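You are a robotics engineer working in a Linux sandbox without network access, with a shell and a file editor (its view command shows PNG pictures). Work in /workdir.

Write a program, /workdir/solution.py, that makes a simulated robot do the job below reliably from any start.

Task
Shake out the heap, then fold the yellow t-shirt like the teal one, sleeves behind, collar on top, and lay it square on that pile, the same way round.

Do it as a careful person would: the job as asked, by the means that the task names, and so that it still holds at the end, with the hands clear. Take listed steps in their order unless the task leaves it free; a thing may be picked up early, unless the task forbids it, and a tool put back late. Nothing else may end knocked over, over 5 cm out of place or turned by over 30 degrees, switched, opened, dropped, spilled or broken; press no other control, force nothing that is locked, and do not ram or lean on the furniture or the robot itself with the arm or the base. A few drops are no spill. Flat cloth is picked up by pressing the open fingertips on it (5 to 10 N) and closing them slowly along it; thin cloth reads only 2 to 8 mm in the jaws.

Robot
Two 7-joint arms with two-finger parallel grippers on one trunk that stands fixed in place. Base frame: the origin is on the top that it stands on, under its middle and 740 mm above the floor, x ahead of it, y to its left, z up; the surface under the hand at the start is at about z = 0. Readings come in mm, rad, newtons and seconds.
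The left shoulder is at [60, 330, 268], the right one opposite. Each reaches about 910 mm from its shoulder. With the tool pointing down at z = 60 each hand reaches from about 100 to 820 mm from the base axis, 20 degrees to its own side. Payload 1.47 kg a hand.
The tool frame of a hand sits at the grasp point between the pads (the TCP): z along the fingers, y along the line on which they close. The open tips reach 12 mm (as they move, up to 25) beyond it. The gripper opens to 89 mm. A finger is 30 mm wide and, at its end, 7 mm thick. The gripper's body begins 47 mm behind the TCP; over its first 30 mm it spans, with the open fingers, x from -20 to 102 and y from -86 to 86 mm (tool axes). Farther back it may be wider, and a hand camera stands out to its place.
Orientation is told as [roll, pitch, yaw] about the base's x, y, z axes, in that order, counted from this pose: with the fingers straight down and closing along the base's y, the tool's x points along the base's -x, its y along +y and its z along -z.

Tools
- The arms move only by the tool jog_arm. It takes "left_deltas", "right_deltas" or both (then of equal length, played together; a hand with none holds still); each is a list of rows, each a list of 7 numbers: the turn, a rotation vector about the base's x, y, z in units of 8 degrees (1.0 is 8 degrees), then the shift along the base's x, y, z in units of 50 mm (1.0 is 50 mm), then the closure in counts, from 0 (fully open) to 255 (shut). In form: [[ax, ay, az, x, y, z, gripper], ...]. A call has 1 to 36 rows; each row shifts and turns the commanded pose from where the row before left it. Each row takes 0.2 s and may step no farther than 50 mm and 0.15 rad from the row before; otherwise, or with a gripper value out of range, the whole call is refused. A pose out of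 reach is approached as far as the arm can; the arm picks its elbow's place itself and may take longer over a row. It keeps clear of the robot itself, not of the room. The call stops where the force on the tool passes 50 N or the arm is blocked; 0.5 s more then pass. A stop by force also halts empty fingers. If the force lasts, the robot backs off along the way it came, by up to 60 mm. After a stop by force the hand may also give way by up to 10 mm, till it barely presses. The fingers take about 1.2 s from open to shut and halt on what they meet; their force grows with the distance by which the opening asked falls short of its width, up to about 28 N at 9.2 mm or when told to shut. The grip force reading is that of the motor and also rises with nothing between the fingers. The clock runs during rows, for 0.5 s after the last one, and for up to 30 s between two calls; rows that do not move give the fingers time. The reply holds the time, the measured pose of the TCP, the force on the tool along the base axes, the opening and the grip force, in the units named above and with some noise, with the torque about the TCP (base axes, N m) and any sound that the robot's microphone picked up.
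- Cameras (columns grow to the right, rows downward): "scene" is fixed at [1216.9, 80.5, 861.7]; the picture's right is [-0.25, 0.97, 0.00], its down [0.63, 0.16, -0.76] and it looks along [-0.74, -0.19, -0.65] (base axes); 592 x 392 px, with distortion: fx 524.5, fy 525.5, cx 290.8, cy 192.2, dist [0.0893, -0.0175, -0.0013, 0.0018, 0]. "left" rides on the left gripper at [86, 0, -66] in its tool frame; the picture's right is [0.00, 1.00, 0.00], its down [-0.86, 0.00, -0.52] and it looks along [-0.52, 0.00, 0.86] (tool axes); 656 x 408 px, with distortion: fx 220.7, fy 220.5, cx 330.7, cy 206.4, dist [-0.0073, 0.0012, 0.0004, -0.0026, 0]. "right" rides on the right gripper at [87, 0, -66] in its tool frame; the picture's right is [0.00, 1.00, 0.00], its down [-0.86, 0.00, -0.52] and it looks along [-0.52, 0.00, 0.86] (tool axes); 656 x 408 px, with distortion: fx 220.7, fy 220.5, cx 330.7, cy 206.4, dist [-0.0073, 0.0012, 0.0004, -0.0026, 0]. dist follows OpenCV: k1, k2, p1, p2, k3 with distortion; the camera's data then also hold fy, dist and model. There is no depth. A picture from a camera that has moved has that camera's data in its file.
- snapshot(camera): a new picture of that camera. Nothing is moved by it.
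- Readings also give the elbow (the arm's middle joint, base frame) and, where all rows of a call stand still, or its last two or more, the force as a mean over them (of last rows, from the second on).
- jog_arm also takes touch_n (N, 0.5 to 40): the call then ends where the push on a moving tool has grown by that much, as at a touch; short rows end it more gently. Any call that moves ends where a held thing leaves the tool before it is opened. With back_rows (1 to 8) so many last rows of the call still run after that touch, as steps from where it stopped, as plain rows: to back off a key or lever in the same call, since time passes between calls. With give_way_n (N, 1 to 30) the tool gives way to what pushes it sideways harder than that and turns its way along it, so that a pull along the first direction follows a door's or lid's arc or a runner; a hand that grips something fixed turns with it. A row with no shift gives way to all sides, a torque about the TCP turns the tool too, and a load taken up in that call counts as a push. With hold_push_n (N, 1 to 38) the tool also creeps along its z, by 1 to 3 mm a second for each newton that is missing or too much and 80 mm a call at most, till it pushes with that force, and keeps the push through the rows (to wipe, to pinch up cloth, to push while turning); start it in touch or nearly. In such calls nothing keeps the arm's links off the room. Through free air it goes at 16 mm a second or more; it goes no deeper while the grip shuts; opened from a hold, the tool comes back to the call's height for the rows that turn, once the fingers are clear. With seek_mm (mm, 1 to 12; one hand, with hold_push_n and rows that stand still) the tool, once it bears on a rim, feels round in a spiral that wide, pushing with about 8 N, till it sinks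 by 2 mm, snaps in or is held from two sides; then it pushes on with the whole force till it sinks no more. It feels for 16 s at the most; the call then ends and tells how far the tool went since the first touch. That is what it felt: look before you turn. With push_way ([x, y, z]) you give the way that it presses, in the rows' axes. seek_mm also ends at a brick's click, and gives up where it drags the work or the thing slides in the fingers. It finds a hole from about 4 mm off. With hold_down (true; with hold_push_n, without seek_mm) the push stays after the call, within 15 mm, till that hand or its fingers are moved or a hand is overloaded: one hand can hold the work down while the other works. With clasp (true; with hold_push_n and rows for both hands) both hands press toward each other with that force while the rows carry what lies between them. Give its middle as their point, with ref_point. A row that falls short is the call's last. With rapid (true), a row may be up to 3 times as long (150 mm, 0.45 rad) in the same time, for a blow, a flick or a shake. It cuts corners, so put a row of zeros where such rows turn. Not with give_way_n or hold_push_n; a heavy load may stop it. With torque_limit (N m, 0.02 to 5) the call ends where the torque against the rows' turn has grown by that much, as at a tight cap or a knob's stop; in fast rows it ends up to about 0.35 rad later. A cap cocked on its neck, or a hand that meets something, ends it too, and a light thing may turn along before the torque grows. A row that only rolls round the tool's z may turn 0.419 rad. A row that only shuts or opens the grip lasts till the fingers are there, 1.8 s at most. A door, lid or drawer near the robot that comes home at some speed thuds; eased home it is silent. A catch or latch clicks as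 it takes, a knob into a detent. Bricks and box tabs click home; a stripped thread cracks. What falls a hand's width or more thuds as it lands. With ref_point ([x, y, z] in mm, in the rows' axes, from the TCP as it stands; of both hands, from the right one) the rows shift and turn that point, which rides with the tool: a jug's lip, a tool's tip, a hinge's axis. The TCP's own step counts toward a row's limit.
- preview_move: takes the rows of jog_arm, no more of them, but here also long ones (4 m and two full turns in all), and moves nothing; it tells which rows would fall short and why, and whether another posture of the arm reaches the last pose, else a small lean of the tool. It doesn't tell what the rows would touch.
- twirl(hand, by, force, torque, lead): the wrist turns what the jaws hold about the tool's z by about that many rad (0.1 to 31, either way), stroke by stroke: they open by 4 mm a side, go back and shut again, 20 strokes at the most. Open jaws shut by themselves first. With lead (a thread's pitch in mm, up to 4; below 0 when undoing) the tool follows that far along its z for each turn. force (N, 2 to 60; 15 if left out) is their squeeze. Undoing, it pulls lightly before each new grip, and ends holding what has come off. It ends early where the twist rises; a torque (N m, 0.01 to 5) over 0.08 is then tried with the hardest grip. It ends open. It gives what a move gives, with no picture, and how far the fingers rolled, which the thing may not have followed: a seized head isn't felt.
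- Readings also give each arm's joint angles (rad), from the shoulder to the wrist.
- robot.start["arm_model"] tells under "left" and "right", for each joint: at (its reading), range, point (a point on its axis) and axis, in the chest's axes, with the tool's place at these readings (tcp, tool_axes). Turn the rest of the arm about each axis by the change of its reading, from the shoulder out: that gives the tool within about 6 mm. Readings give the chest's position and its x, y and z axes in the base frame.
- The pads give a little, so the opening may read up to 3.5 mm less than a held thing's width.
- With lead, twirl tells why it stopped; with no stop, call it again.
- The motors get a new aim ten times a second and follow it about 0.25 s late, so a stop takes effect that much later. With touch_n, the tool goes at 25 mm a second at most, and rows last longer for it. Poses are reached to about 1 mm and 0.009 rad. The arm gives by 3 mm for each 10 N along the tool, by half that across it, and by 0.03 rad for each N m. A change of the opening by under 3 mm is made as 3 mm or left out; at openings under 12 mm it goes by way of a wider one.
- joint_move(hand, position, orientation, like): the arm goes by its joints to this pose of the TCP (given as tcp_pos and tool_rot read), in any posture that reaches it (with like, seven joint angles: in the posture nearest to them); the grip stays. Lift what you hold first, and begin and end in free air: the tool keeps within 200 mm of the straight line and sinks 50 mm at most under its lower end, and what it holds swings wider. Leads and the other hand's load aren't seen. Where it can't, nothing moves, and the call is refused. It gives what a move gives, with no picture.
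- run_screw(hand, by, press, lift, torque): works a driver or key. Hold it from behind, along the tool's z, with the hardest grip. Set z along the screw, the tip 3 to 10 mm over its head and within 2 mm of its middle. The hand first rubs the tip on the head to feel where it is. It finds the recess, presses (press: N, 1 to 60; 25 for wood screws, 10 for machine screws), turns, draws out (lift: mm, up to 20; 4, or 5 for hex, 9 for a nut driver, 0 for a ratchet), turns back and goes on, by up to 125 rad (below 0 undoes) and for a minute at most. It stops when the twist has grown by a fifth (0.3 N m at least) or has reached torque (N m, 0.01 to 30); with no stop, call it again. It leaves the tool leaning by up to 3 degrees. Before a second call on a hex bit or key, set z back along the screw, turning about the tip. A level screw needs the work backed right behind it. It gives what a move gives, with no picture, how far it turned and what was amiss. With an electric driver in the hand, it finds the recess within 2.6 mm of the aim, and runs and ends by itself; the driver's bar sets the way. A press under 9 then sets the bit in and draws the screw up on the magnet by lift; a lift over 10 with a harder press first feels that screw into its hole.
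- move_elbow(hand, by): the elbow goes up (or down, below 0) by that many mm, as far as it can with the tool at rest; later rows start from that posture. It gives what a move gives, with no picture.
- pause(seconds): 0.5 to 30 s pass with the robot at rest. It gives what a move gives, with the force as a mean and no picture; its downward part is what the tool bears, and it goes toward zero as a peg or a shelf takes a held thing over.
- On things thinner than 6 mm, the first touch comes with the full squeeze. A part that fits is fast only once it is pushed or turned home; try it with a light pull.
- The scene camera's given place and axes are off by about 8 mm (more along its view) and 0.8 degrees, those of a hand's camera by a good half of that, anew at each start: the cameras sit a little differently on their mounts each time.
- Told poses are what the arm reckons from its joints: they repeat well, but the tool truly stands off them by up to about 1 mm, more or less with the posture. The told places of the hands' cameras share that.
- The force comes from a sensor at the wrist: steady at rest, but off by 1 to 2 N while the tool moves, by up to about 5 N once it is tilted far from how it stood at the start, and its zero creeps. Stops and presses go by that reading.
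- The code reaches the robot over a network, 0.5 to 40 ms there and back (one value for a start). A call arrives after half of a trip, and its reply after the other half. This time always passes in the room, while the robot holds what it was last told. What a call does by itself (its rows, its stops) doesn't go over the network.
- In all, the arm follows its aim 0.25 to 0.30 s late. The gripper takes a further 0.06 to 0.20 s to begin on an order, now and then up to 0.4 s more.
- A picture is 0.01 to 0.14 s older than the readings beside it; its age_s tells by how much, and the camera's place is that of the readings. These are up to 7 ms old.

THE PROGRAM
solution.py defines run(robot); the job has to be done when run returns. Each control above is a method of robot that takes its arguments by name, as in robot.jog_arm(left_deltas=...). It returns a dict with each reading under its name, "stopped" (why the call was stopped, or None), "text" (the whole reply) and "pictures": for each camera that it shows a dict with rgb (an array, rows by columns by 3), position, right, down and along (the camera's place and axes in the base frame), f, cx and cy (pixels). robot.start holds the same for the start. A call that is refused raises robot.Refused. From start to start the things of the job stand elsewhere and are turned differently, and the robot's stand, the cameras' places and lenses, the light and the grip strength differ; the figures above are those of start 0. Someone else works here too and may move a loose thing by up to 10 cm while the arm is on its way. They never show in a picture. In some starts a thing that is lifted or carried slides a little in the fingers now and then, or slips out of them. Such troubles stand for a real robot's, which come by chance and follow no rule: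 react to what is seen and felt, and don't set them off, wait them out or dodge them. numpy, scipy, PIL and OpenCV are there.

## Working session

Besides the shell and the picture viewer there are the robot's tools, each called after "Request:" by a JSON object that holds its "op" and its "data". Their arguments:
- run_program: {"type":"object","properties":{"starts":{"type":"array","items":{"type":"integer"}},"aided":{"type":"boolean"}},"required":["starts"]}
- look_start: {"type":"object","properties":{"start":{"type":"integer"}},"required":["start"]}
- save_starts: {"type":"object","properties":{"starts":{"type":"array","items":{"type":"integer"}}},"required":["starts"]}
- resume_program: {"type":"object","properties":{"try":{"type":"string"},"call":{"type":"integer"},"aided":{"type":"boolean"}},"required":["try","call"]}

Start 0 reads:
time_s: 0.0
left_tcp_pos: [459.5, 58.6, 273.2]
left_tool_rot: [0.0, 0.0, 0.0]
left_contact_force: [0.0, 0.0, 0.0]
left_moment: [0.0, 0.0, 0.0]
left_width: 88.9
left_grip_force: 0.1
left_joint angles: [0.51, 0.019, 0.089, 1.888, -0.002, 1.234, -2.543]
left_elbow: [108.0, 298.0, 560.0]
right_tcp_pos: [362.5, -331.7, 329.3]
right_tool_rot: [0.0, 0.002, 0.0]
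right_contact_force: [0.0, 0.0, 0.0]
right_moment: [0.0, 0.0, 0.0]
right_width: 88.9
right_grip_force: 0.1
right_joint angles: [1.023, -0.85, -0.654, 2.257, -0.476, 1.614, -2.611]
right_elbow: [-13.1, -510.8, 493.1]
chest position: [0.2, -0.0, 267.9]
chest axes: [[1.0, -0.0002, 0.0], [0.0002, 1.0, 0.0], [0.0, 0.0, 1.0]]
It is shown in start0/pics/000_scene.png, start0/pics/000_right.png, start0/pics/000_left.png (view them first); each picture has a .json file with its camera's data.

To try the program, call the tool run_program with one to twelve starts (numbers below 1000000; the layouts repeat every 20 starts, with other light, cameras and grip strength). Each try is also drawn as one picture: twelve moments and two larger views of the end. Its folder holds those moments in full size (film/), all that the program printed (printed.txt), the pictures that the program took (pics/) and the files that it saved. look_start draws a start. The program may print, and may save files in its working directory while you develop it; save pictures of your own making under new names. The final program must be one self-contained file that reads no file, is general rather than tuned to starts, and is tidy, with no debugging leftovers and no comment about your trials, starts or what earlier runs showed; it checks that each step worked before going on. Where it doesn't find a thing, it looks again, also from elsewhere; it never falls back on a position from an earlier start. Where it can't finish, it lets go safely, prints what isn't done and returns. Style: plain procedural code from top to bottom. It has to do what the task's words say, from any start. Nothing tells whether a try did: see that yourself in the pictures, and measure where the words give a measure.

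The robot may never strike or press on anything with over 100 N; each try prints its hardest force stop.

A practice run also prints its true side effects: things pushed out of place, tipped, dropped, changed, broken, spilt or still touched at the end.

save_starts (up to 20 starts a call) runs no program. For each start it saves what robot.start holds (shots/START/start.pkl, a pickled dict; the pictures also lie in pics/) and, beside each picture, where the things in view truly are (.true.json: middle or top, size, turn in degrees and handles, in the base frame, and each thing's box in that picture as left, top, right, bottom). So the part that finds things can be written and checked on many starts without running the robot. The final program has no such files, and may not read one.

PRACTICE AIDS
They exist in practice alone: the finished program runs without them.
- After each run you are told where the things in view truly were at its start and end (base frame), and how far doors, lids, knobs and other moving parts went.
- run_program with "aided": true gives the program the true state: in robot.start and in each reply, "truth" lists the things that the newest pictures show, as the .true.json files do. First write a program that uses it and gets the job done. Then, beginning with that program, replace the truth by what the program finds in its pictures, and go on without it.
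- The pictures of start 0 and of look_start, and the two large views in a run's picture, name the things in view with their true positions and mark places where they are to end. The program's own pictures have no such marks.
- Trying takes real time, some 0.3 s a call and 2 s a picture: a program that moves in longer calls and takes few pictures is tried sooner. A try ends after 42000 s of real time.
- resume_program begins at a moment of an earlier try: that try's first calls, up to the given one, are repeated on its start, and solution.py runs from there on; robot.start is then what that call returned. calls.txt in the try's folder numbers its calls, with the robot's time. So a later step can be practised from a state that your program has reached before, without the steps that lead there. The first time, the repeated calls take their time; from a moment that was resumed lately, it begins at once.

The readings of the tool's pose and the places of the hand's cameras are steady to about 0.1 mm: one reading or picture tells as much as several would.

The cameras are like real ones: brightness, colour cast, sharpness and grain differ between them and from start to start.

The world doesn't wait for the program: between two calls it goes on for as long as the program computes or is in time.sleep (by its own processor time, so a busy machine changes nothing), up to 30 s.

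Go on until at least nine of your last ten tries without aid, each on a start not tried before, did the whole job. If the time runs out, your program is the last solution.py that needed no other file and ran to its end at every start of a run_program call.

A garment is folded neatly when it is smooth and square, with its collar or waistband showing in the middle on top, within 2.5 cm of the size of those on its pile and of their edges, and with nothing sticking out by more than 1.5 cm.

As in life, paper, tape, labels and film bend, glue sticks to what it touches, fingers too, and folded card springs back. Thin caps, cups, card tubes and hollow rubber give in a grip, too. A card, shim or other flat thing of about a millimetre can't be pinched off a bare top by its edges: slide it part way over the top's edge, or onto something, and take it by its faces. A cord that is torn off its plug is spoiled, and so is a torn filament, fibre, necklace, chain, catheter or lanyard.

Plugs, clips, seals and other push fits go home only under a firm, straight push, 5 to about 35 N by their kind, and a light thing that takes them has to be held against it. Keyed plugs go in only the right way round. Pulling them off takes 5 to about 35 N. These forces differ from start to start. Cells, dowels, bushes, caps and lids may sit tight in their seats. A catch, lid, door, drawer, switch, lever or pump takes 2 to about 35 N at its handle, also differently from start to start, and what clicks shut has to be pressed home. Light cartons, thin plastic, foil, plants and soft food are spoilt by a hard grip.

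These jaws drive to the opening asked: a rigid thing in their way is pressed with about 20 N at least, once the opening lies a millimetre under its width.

```bash
cd /workdir; ls -laR . | head -50; cat start0/pics/*.json; nproc; free -g; python3 -c "import numpy, scipy, cv2, PIL; print(numpy.__version__, scipy.__version__, cv2.__version__, PIL.__version__)"; pip list 2>/dev/null
```

```text
.:
total 16
drwxr-xr-x  4 agent agent 4096 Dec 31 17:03 .
drwxr-xr-x 22 root  root  4096 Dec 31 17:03 ..
drwxr-xr-x  2 agent agent 4096 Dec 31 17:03 pics
drwxr-xr-x  3 agent agent 4096 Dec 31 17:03 start0

./pics:
total 8
drwxr-xr-x 2 agent agent 4096 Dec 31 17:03 .
drwxr-xr-x 4 agent agent 4096 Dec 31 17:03 ..

./start0:
total 12
drwxr-xr-x 3 agent agent 4096 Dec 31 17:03 .
drwxr-xr-x 4 agent agent 4096 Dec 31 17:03 ..
drwxr-xr-x 2 agent agent 4096 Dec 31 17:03 pics

./start0/pics:
total 1052
drwxr-xr-x 2 agent agent   4096 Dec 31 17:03 .
drwxr-xr-x 3 agent agent   4096 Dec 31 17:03 ..
-rw-r--r-- 1 agent agent    272 Jan  1  1970 000_left.json
-rw-r--r-- 1 agent agent 336973 Jan  1  1970 000_left.png
-rw-r--r-- 1 agent agent    272 Jan  1  1970 000_right.json
-rw-r--r-- 1 agent agent 362917 Jan  1  1970 000_right.png
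-rw-r--r-- 1 agent agent    272 Jan  1  1970 000_scene.json
-rw-r--r-- 1 agent agent 348257 Jan  1  1970 000_scene.png
{"position": [373.0, 59.0, 340.5], "right": [-0.0012, 1.0, -0.0011], "down": [0.8562, 0.0016, 0.5167], "along": [0.5167, -0.0002, -0.8562], "f": 220.7, "cx": 330.7, "cy": 206.4, "fy": 220.5, "dist": [-0.0073, 0.0012, 0.0004, -0.0026, 0], "model": "radial", "age_s": 0.047}{"position": [276.3, -331.2, 395.1], "right": [-0.0015, 1.0, -0.0014], "down": [0.8567, 0.002, 0.5158], "along": [0.5158, -0.0004, -0.8567], "f": 220.7, "cx": 330.7, "cy": 206.4, "fy": 220.5, "dist": [-0.0073, 0.0012, 0.0004, -0.0026, 0], "model": "radial", "age_s": 0.05}{"position": [1216.9, 80.5, 861.7], "right": [-0.2493, 0.9684, 0.0], "down": [0.6293, 0.162, -0.7601], "along": [-0.7361, -0.1895, -0.6498], "f": 524.5, "cx": 290.8, "cy": 192.2, "fy": 525.5, "dist": [0.0893, -0.0175, -0.0013, 0.0018, 0], "model": "radial", "age_s": 0.07}2
               total        used        free      shared  buff/cache   available
Mem:               3           0           3           0           0           3
Swap:              0           0           0
2.3.5 1.16.1 4.12.0 12.3.0
```

View /workdir/start0/pics/000_scene.png

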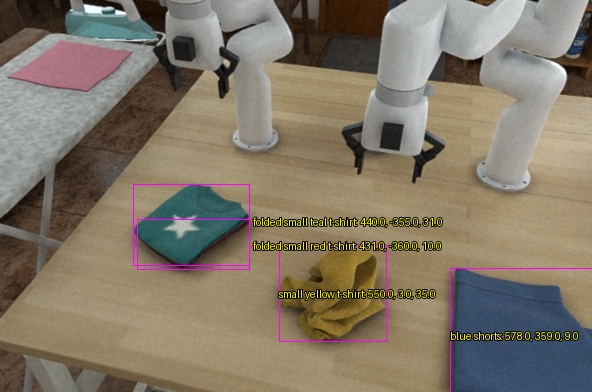

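View /workdir/start0/pics/000_left.png

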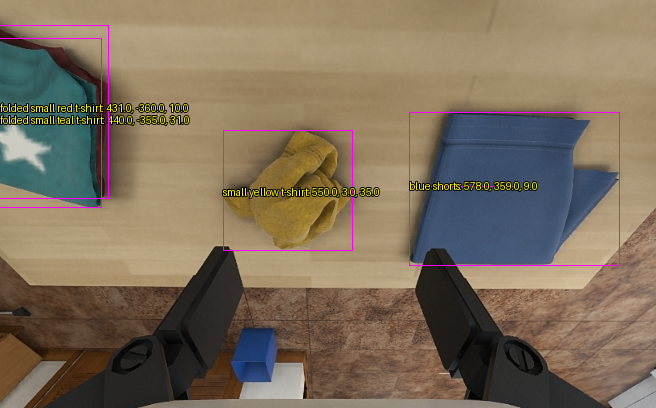

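View /workdir/start0/pics/000_right.png

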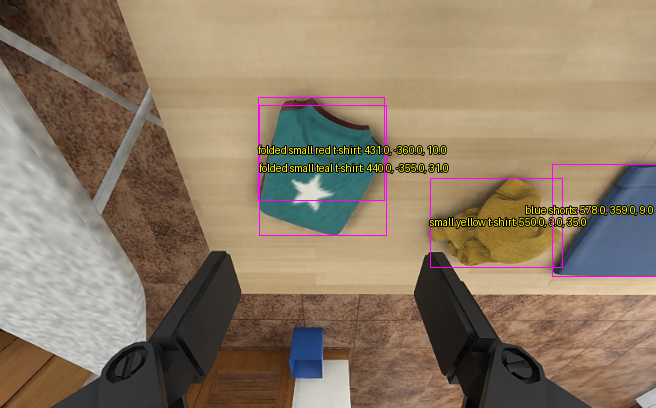

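Request:
{"op": "save_starts", "data": {"starts": [0,1,2,3,4,5,6,7,8,9,10,11,12,13,14,15,16,17,18,19]}}

```text
shots/0: start.pkl, pics/000_scene.true.json, pics/000_right.true.json, pics/000_left.true.json
shots/1: start.pkl, pics/000_scene.true.json, pics/000_right.true.json, pics/000_left.true.json
shots/2: start.pkl, pics/000_scene.true.json, pics/000_right.true.json, pics/000_left.true.json
shots/3: start.pkl, pics/000_scene.true.json, pics/000_right.true.json, pics/000_left.true.json
shots/4: start.pkl, pics/000_scene.true.json, pics/000_right.true.json, pics/000_left.true.json
shots/5: start.pkl, pics/000_scene.true.json, pics/000_right.true.json, pics/000_left.true.json
shots/6: start.pkl, pics/000_scene.true.json, pics/000_right.true.json, pics/000_left.true.json
shots/7: start.pkl, pics/000_scene.true.json, pics/000_right.true.json, pics/000_left.true.json
shots/8: start.pkl, pics/000_scene.true.json, pics/000_right.true.json, pics/000_left.true.json
shots/9: start.pkl, pics/000_scene.true.json, pics/000_right.true.json, pics/000_left.true.json
shots/10: start.pkl, pics/000_scene.true.json, pics/000_right.true.json, pics/000_left.true.json
shots/11: start.pkl, pics/000_scene.true.json, pics/000_right.true.json, pics/000_left.true.json
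shots/12: start.pkl, pics/000_scene.true.json, pics/000_right.true.json, pics/000_left.true.json
shots/13: start.pkl, pics/000_scene.true.json, pics/000_right.true.json, pics/000_left.true.json
shots/14: start.pkl, pics/000_scene.true.json, pics/000_right.true.json, pics/000_left.true.json
shots/15: start.pkl, pics/000_scene.true.json, pics/000_right.true.json, pics/000_left.true.json
shots/16: start.pkl, pics/000_scene.true.json, pics/000_right.true.json, pics/000_left.true.json
shots/17: start.pkl, pics/000_scene.true.json, pics/000_right.true.json, pics/000_left.true.json
shots/18: start.pkl, pics/000_scene.true.json, pics/000_right.true.json, pics/000_left.true.json
shots/19: start.pkl, pics/000_scene.true.json, pics/000_right.true.json, pics/000_left.true.json
```

```bash
cd /workdir; ls shots/0/pics; cat shots/0/pics/*.true.json; python3 -c "
import pickle,numpy as np
s=pickle.load(open('shots/0/start.pkl','rb'))
for k,v in s.items():
    if k=='pictures':
        for c,p in v.items(): print(c,{a:(b if a!='rgb' else b.shape) for a,b in p.items()})
    else: print(k,':',v)
"
mkdir -p tmp; python3 -c "
import cv2,numpy as np
for j in range(2):
  ims=[cv2.imread(f'shots/{i}/pics/000_scene.png') for i in range(10*j,10*j+10)]
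  print([i.shape for i in ims])
  ims=[cv2.resize(i,(592,392)) for i in ims]
  ims+= [np.zeros_like(ims[0])]*2
  cv2.imwrite(f'tmp/m{j}.png',np.vstack([np.hstack(ims[3*r:3*r+3]) for r in range(4)]))
"
```

```text
000_left.json
000_left.png
000_left.true.json
000_right.json
000_right.png
000_right.true.json
000_scene.json
000_scene.png
000_scene.true.json
{"time_s": 0.0, "things": [{"name": "small yellow t-shirt", "centre": [550.0, 3.0, 35.0], "corners": [[656.0, -26.0, 2.0], [551.0, 96.0, 7.0], [446.0, 12.0, 7.0], [556.0, -116.0, 12.0]], "top_z": 117.0, "own_corners": [[557.0, 47.0, 1.0], [577.0, -3.0, 2.0], [559.0, -113.0, 1.0], [492.0, 43.0, 1.0]], "lies_open": 0.18, "neck": [549.0, -27.0, 56.0], "box": [223, 130, 352, 250]}, {"name": "folded small teal t-shirt", "centre": [440.0, -355.0, 31.0], "size": [189.0, 229.0, 21.0], "yaw": 68.0, "tilt": 0, "foot_top_z": [21.0, 42.0], "box": [-8, 38, 101, 207]}, {"name": "folded small red t-shirt", "centre": [431.0, -360.0, 10.0], "size": [189.0, 229.0, 21.0], "yaw": 65.0, "tilt": 0, "foot_top_z": [-2.0, 22.0], "box": [-8, 25, 108, 198]}, {"name": "blue shorts", "centre": [578.0, 359.0, 9.0], "corners": [[696.0, 226.0, 8.0], [701.0, 510.0, 7.0], [516.0, 541.0, 5.0], [420.0, 224.0, 7.0]], "top_z": 24.0, "own_corners": [[516.0, 541.0, 5.0], [501.0, 521.0, 13.0], [423.0, 408.0, 2.0], [424.0, 418.0, 14.0]], "lies_open": 0.33, "neck": [420.0, 228.0, 17.0], "box": [409, 112, 619, 265]}]}{"time_s": 0.0, "things": [{"name": "small yellow t-shirt", "centre": [550.0, 3.0, 35.0], "corners": [[656.0, -26.0, 2.0], [551.0, 96.0, 7.0], [446.0, 12.0, 7.0], [556.0, -116.0, 12.0]], "top_z": 117.0, "own_corners": [[557.0, 47.0, 1.0], [577.0, -3.0, 2.0], [559.0, -113.0, 1.0], [492.0, 43.0, 1.0]], "lies_open": 0.18, "neck": [549.0, -27.0, 56.0], "box":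 [430, 178, 562, 267]}, {"name": "folded small teal t-shirt", "centre": [440.0, -355.0, 31.0], "size": [189.0, 229.0, 21.0], "yaw": 68.0, "tilt": 0, "foot_top_z": [21.0, 42.0], "box": [259, 105, 386, 235]}, {"name": "folded small red t-shirt", "centre": [431.0, -360.0, 10.0], "size": [189.0, 229.0, 21.0], "yaw": 65.0, "tilt": 0, "foot_top_z": [-2.0, 22.0], "box": [258, 97, 384, 200]}, {"name": "blue shorts", "centre": [578.0, 359.0, 9.0], "corners": [[696.0, 226.0, 8.0], [701.0, 510.0, 7.0], [516.0, 541.0, 5.0], [420.0, 224.0, 7.0]], "top_z": 24.0, "own_corners": [[516.0, 541.0, 5.0], [501.0, 521.0, 13.0], [423.0, 408.0, 2.0], [424.0, 418.0, 14.0]], "lies_open": 0.33, "neck": [420.0, 228.0, 17.0], "box": [552, 164, 662, 276]}]}{"time_s": 0.0, "things": [{"name": "small yellow t-shirt", "centre": [550.0, 3.0, 35.0], "corners": [[656.0, -26.0, 2.0], [551.0, 96.0, 7.0], [446.0, 12.0, 7.0], [556.0, -116.0, 12.0]], "top_z": 117.0, "own_corners": [[557.0, 47.0, 1.0], [577.0, -3.0, 2.0], [559.0, -113.0, 1.0], [492.0, 43.0, 1.0]], "lies_open": 0.18, "neck": [549.0, -27.0, 56.0], "box": [279, 244, 386, 341]}, {"name": "folded small teal t-shirt", "centre": [440.0, -355.0, 31.0], "size": [189.0, 229.0, 21.0], "yaw": 68.0, "tilt": 0, "foot_top_z": [21.0, 42.0], "box": [133, 184, 249, 265]}, {"name": "folded small red t-shirt", "centre": [431.0, -360.0, 10.0], "size": [189.0, 229.0, 21.0], "yaw": 65.0, "tilt": 0, "foot_top_z": [-2.0, 22.0], "box": [137, 219, 249, 269]}, {"name": "blue shorts", "centre": [578.0, 359.0, 9.0], "corners": [[696.0, 226.0, 8.0], [701.0, 510.0, 7.0], [516.0, 541.0, 5.0], [420.0, 224.0, 7.0]], "top_z": 24.0, "own_corners": [[516.0, 541.0, 5.0], [501.0, 521.0, 13.0], [423.0, 408.0, 2.0], [424.0, 418.0, 14.0]], "lies_open": 0.33, "neck": [420.0, 228.0, 17.0],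 "box": [450, 268, 602, 399]}]}stopped : None
text : time_s: 0.0
left_tcp_pos: [459.5, 58.6, 273.2]
left_tool_rot: [0.0, 0.0, 0.0]
left_contact_force: [0.0, 0.0, 0.0]
left_moment: [0.0, 0.0, 0.0]
left_width: 88.9
left_grip_force: 0.1
left_joint angles: [0.51, 0.019, 0.089, 1.888, -0.002, 1.234, -2.543]
left_elbow: [108.0, 298.0, 560.0]
right_tcp_pos: [362.5, -331.7, 329.3]
right_tool_rot: [0.0, 0.002, 0.0]
right_contact_force: [0.0, 0.0, 0.0]
right_moment: [0.0, 0.0, 0.0]
right_width: 88.9
right_grip_force: 0.1
right_joint angles: [1.023, -0.85, -0.654, 2.257, -0.476, 1.614, -2.611]
right_elbow: [-13.1, -510.8, 493.1]
chest position: [0.2, -0.0, 267.9]
chest axes: [[1.0, -0.0002, 0.0], [0.0002, 1.0, 0.0], [0.0, 0.0, 1.0]]
time_s : 0.0
left_tcp_pos : [459.5, 58.6, 273.2]
left_tool_rot : [0.0, 0.0, 0.0]
left_contact_force : [0.0, 0.0, 0.0]
left_moment : [0.0, 0.0, 0.0]
left_width : 88.9
left_grip_force : 0.1
left_joint angles : [0.51, 0.019, 0.089, 1.888, -0.002, 1.234, -2.543]
left_elbow : [108.0, 298.0, 560.0]
right_tcp_pos : [362.5, -331.7, 329.3]
right_tool_rot : [0.0, 0.002, 0.0]
right_contact_force : [0.0, 0.0, 0.0]
right_moment : [0.0, 0.0, 0.0]
right_width : 88.9
right_grip_force : 0.1
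right_joint angles : [1.023, -0.85, -0.654, 2.257, -0.476, 1.614, -2.611]
right_elbow : [-13.1, -510.8, 493.1]
chest position : [0.2, -0.0, 267.9]
chest axes : [[1.0, -0.0002, 0.0], [0.0002, 1.0, 0.0], [0.0, 0.0, 1.0]]
scene {'position': array([1216.9,   80.5,  861.7]), 'right': array([-0.2493,  0.9684,  0.    ]), 'down': array([ 0.6293,  0.162 , -0.7601]), 'along': array([-0.7361, -0.1895, -0.6498]), 'f': 524.5, 'cx': 290.8, 'cy': 192.2, 'fy': 525.5, 'dist': array([ 0.0893, -0.0175, -0.0013,  0.0018,  0.    ]), 'model': 'radial', 'age_s': 0.07, 'rgb': (392, 592, 3)}
right {'position': array([ 276.3, -331.2,  395.1]), 'right': array([-0.0015,  1.    , -0.0014]), 'down': array([0.8567, 0.002 , 0.5158]), 'along': array([ 5.158e-01, -4.000e-04, -8.567e-01]), 'f': 220.7, 'cx': 330.7, 'cy': 206.4, 'fy': 220.5, 'dist': array([-0.0073,  0.0012,  0.0004, -0.0026,  0.    ]), 'model': 'radial', 'age_s': 0.05, 'rgb': (408, 656, 3)}
left {'position': array([373. ,  59. , 340.5]), 'right': array([-0.0012,  1.    , -0.0011]), 'down': array([0.8562, 0.0016, 0.5167]), 'along': array([ 5.167e-01, -2.000e-04, -8.562e-01]), 'f': 220.7, 'cx': 330.7, 'cy': 206.4, 'fy': 220.5, 'dist': array([-0.0073,  0.0012,  0.0004, -0.0026,  0.    ]), 'model': 'radial', 'age_s': 0.047, 'rgb': (408, 656, 3)}
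arm_model : {'left': {'at': [0.50894, 0.01885, 0.08866, 1.8888, -0.00175, 1.23395, -2.54294], 'range': [[-3.05433, 3.05433], [-2.02458, 2.05949], [-3.05433, 3.05433], [-0.05236, 3.15905], [-3.05433, 3.05433], [-1.65806, 3.10669], [-3.05433, 3.05433]], 'point': [[60.0, 330.0, 0.0], [60.0, 330.0, 0.0], [64.8, 327.3, 293.0], [108.2, 297.8, 292.0], [396.6, 101.4, 252.0], [396.6, 101.4, 252.0], [459.4, 58.6, 155.0]], 'axis': [[0.0, 0.0, -1.0], [0.4872, 0.8733, 0.0], [-0.0164, 0.0091, -0.9998], [0.5626, 0.8267, -0.0017], [-0.78, 0.5315, 0.3304], [0.5631, 0.8264, 0.0], [-0.0001, 0.0001, 1.0]], 'slides': [False, False, False, False, False, False, False], 'tcp': [459.4, 58.6, 5.2], 'tool_axes': [[-1.0, -0.0004, -0.0001], [-0.0004, 1.0, -0.0001], [0.0001, -0.0001, -1.0]]}, 'right': {'at': [1.02189, -0.85067, -0.65467, 2.25706, -0.47595, 1.61513, -2.61154], 'range': [[-3.05433, 3.05433], [-2.02458, 2.05949], [-3.05433, 3.05433], [-0.05236, 3.15905], [-3.05433, 3.05433], [-1.65806, 3.10669], [-3.05433, 3.05433]], 'point': [[60.0, -330.0, 0.0], [60.0, -330.0, 0.0], [-54.9, -517.9, 193.3], [-13.3, -511.1, 224.6], [297.2, -370.0, 308.2], [297.2, -370.0, 308.2], [362.6, -331.6, 211.2]], 'axis': [[0.0, 0.0, 1.0], [-0.8531, 0.5217, 0.0], [-0.3922, -0.6413, 0.6595], [-0.4672, 0.7564, 0.4577], [0.8615, 0.5059, 0.0433], [-0.5063, 0.8623, 0.0], [-0.0009, -0.0005, -1.0]], 'slides': [False, False, False, False, False, False, False], 'tcp': [362.5, -331.7, 61.4], 'tool_axes': [[-1.0, -0.0008, 0.0009], [-0.0008, 1.0, -0.0005], [-0.0009, -0.0005, -1.0]]}}
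[(392, 592, 3), (392, 592, 3), (392, 592, 3), (392, 592, 3), (392, 592, 3), (392, 592, 3), (392, 592, 3), (392, 592, 3), (392, 592, 3), (392, 592, 3)]
[(392, 592, 3), (392, 592, 3), (392, 592, 3), (392, 592, 3), (392, 592, 3), (392, 592, 3), (392, 592, 3), (392, 592, 3), (392, 592, 3), (392, 592, 3)]
```

View /workdir/tmp/m0.png

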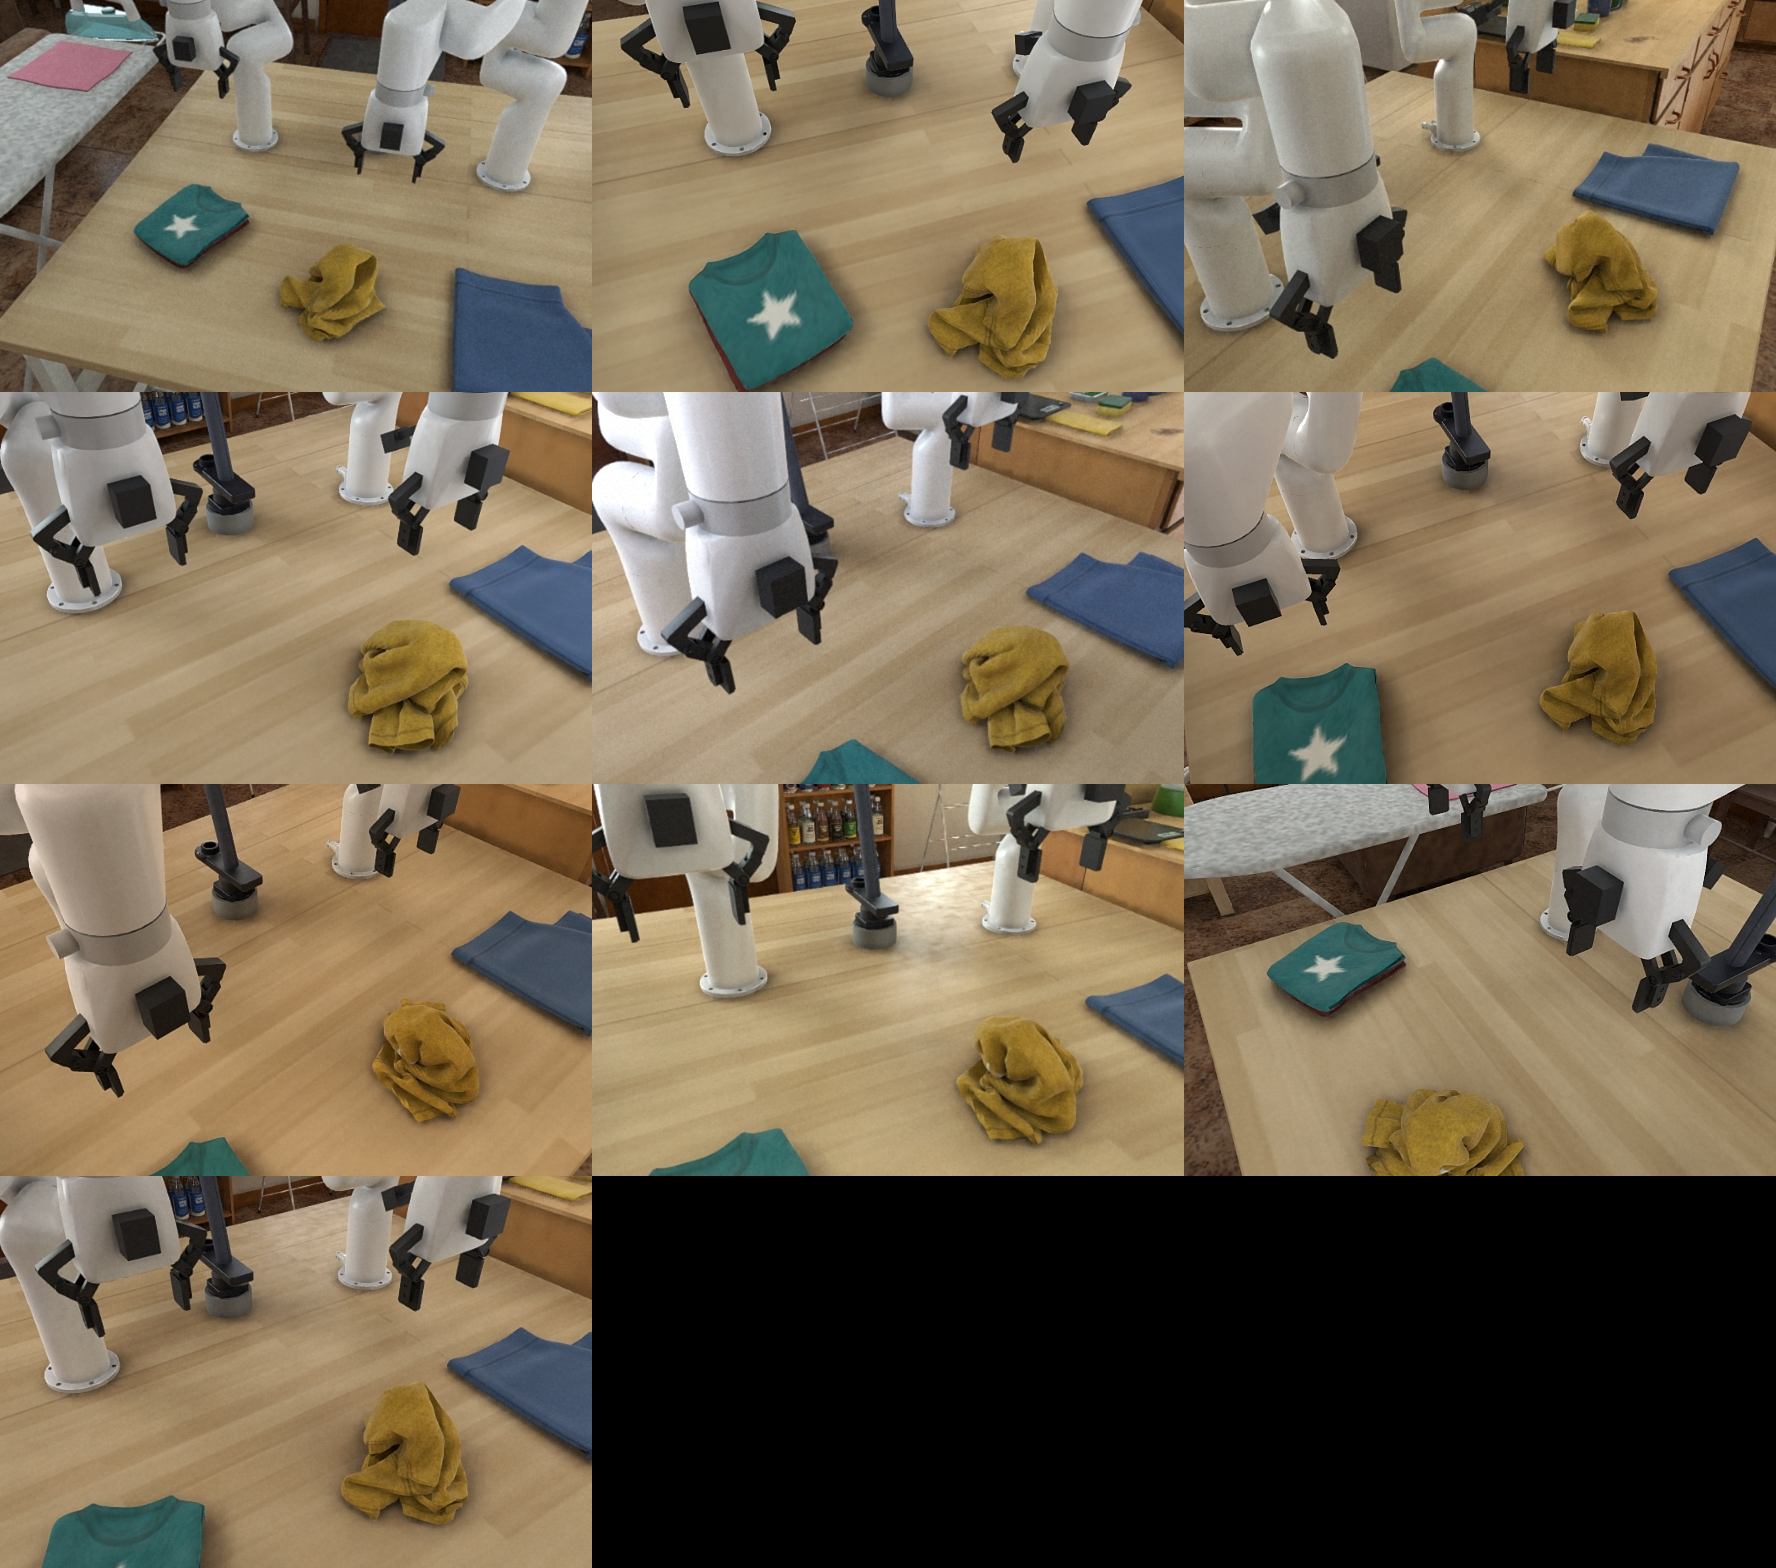

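View /workdir/tmp/m1.png

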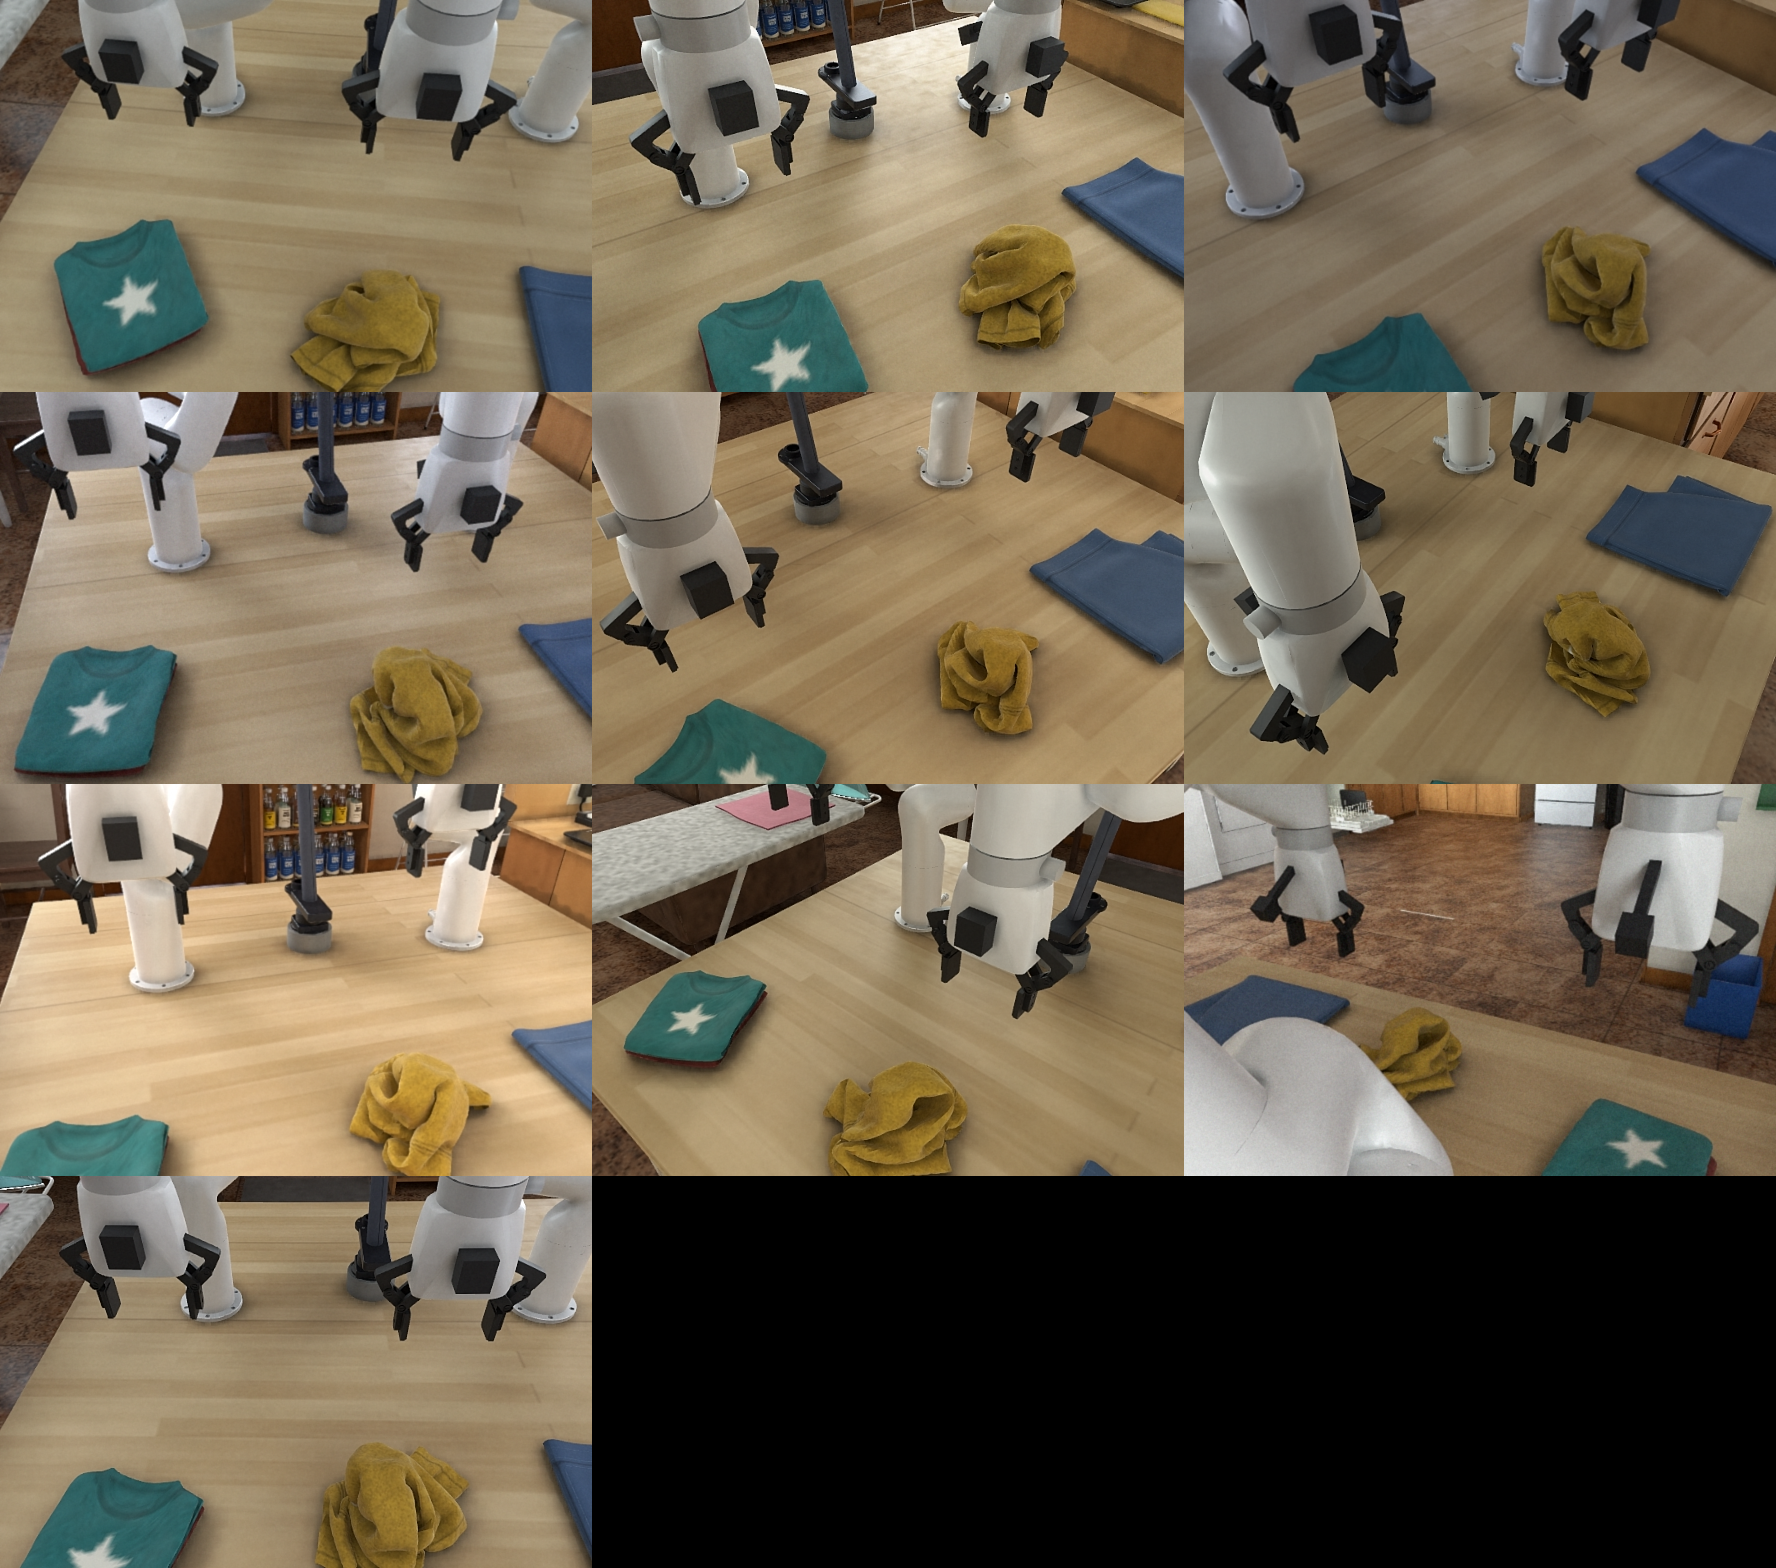

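```bash
cd /workdir; python3 -c "
import json,pickle,numpy as np
for i in range(20):
    s=pickle.load(open(f'shots/{i}/start.pkl','rb'))
    T={}
    for c in ['scene','left','right']:
        for t in json.load(open(f'shots/{i}/pics/000_{c}.true.json'))['things']: T[t['name']]=t
    y=T['small yellow t-shirt']; te=T['folded small teal t-shirt']; r=T.get('folded small red t-shirt',{}); b=T['blue shorts']
    print(i,'Y',y['centre'],y['top_z'],y['lies_open'],'neck',y['neck'],'| teal',te['centre'],te['size'],te['yaw'],'| red',r.get('centre'),r.get('yaw'),'| shorts',b['centre'],b['corners'][0][:2],b['corners'][3][:2], set(T)-{'small yellow t-shirt','folded small teal t-shirt','folded small red t-shirt','blue shorts'})
    print('    ',s['left_tcp_pos'],s['right_tcp_pos'],s['left_tool_rot'],s['pictures']['scene']['position'],s['pictures']['scene']['f'],s['pictures']['left']['f'],s['pictures']['left']['rgb'].shape,s['chest position'])
"
python3 -c "
import cv2,numpy as np
ims=[cv2.imread(f'/workdir/shots/{i}/pics/000_right.png') for i in range(20)]
ims=[cv2.resize(i,(492,306)) for i in ims]
cv2.imwrite(f'/workdir/tmp/m0.png',np.vstack([np.hstack(ims[4*r:4*r+4]) for r in range(5)]))
"
```

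```text
0 Y [550.0, 3.0, 35.0] 117.0 0.18 neck [549.0, -27.0, 56.0] | teal [440.0, -355.0, 31.0] [189.0, 229.0, 21.0] 68.0 | red [431.0, -360.0, 10.0] 65.0 | shorts [578.0, 359.0, 9.0] [696.0, 226.0] [420.0, 224.0] set()
     [459.5, 58.6, 273.2] [362.5, -331.7, 329.3] [0.0, 0.0, 0.0] [1216.9   80.5  861.7] 524.5 220.7 (408, 656, 3) [0.2, -0.0, 267.9]
1 Y [550.0, 3.0, 35.0] 117.0 0.18 neck [549.0, -27.0, 56.0] | teal [450.0, -332.0, 31.0] [189.0, 229.0, 21.0] 106.0 | red [440.0, -344.0, 10.0] 103.0 | shorts [578.0, 359.0, 9.0] [696.0, 226.0] [420.0, 224.0] set()
     [458.5, 62.0, 254.4] [346.6, -307.0, 349.1] [0.0, 0.0, 0.0] [ 850.  -278.5  746.2] 524.5 220.7 (408, 656, 3) [-0.1, -0.1, 268.0]Traceback (most recent call last):
  File "<string>", line 8, in <module>
    y=T['small yellow t-shirt']; te=T['folded small teal t-shirt']; r=T.get('folded small red t-shirt',{}); b=T['blue shorts']
                                                                                                              ~^^^^^^^^^^^^^^^
KeyError: 'blue shorts'
```

View /workdir/tmp/m0.png

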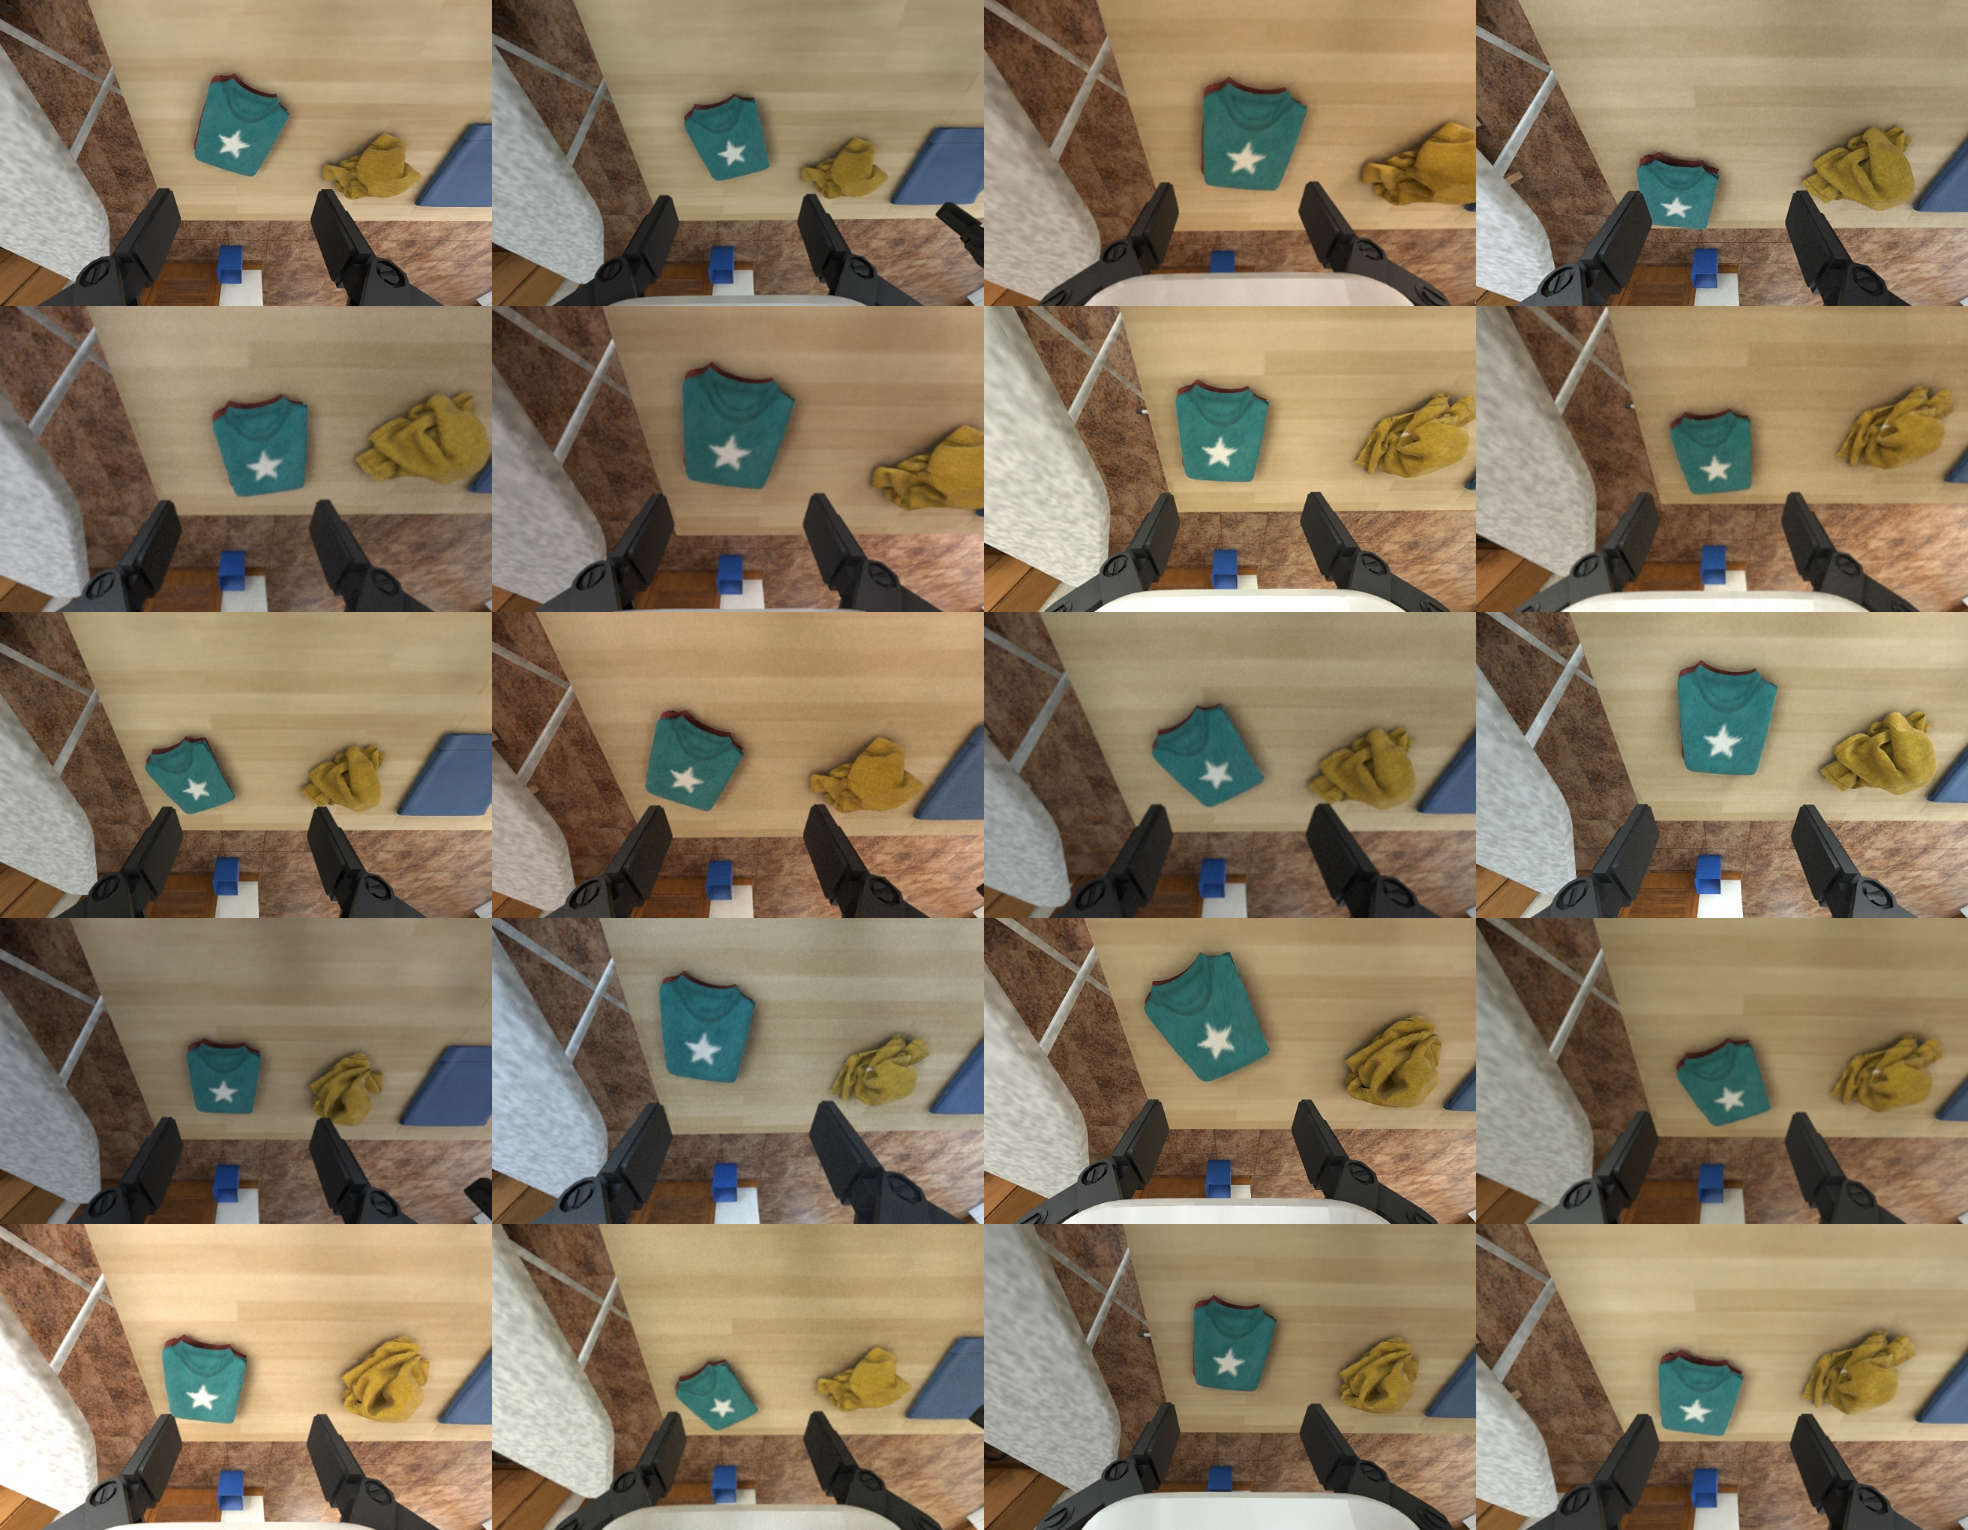

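```bash
cd /workdir; python3 -c "
import json,pickle,numpy as np
for i in range(20):
    s=pickle.load(open(f'shots/{i}/start.pkl','rb'))
    T={}
    for c in ['scene','left','right']:
        for t in json.load(open(f'shots/{i}/pics/000_{c}.true.json'))['things']: T[t['name']]=t
    y=T['small yellow t-shirt']; te=T['folded small teal t-shirt']; r=T.get('folded small red t-shirt',{}); bn=[k for k in T if 'shorts' in k][0]; b=T[bn]
    print(i,'Y',y['centre'],y['top_z'],y['lies_open'],'| teal',te['centre'],te['yaw'],'| red',r.get('centre'),r.get('yaw'),'|',bn,b['centre'], set(T)-{'small yellow t-shirt','folded small teal t-shirt','folded small red t-shirt',bn})
    print('    ',s['left_tcp_pos'],s['right_tcp_pos'],s['pictures']['scene']['position'],s['pictures']['scene']['f'],s['pictures']['left']['f'],s['pictures']['left']['rgb'].shape, np.round(np.array(s['pictures']['left']['position'])-s['left_tcp_pos']), s['pictures']['left']['along'])
"

```

```text
0 Y [550.0, 3.0, 35.0] 117.0 0.18 | teal [440.0, -355.0, 31.0] 68.0 | red [431.0, -360.0, 10.0] 65.0 | blue shorts [578.0, 359.0, 9.0] set()
     [459.5, 58.6, 273.2] [362.5, -331.7, 329.3] [1216.9   80.5  861.7] 524.5 220.7 (408, 656, 3) [-86.   0.  67.] [ 5.167e-01 -2.000e-04 -8.562e-01]
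1 Y [550.0, 3.0, 35.0] 117.0 0.18 | teal [450.0, -332.0, 31.0] 106.0 | red [440.0, -344.0, 10.0] 103.0 | blue shorts [578.0, 359.0, 9.0] set()
     [458.5, 62.0, 254.4] [346.6, -307.0, 349.1] [ 850.  -278.5  746.2] 524.5 220.7 (408, 656, 3) [-86.  -0.  67.] [ 5.186e-01 -6.000e-04 -8.550e-01]Traceback (most recent call last):
  File "<string>", line 8, in <module>
    y=T['small yellow t-shirt']; te=T['folded small teal t-shirt']; r=T.get('folded small red t-shirt',{}); bn=[k for k in T if 'shorts' in k][0]; b=T[bn]
                                                                                                               ~~~~~~~~~~~~~~~~~~~~~~~~~~~~~~~^^^
IndexError: list index out of range
```

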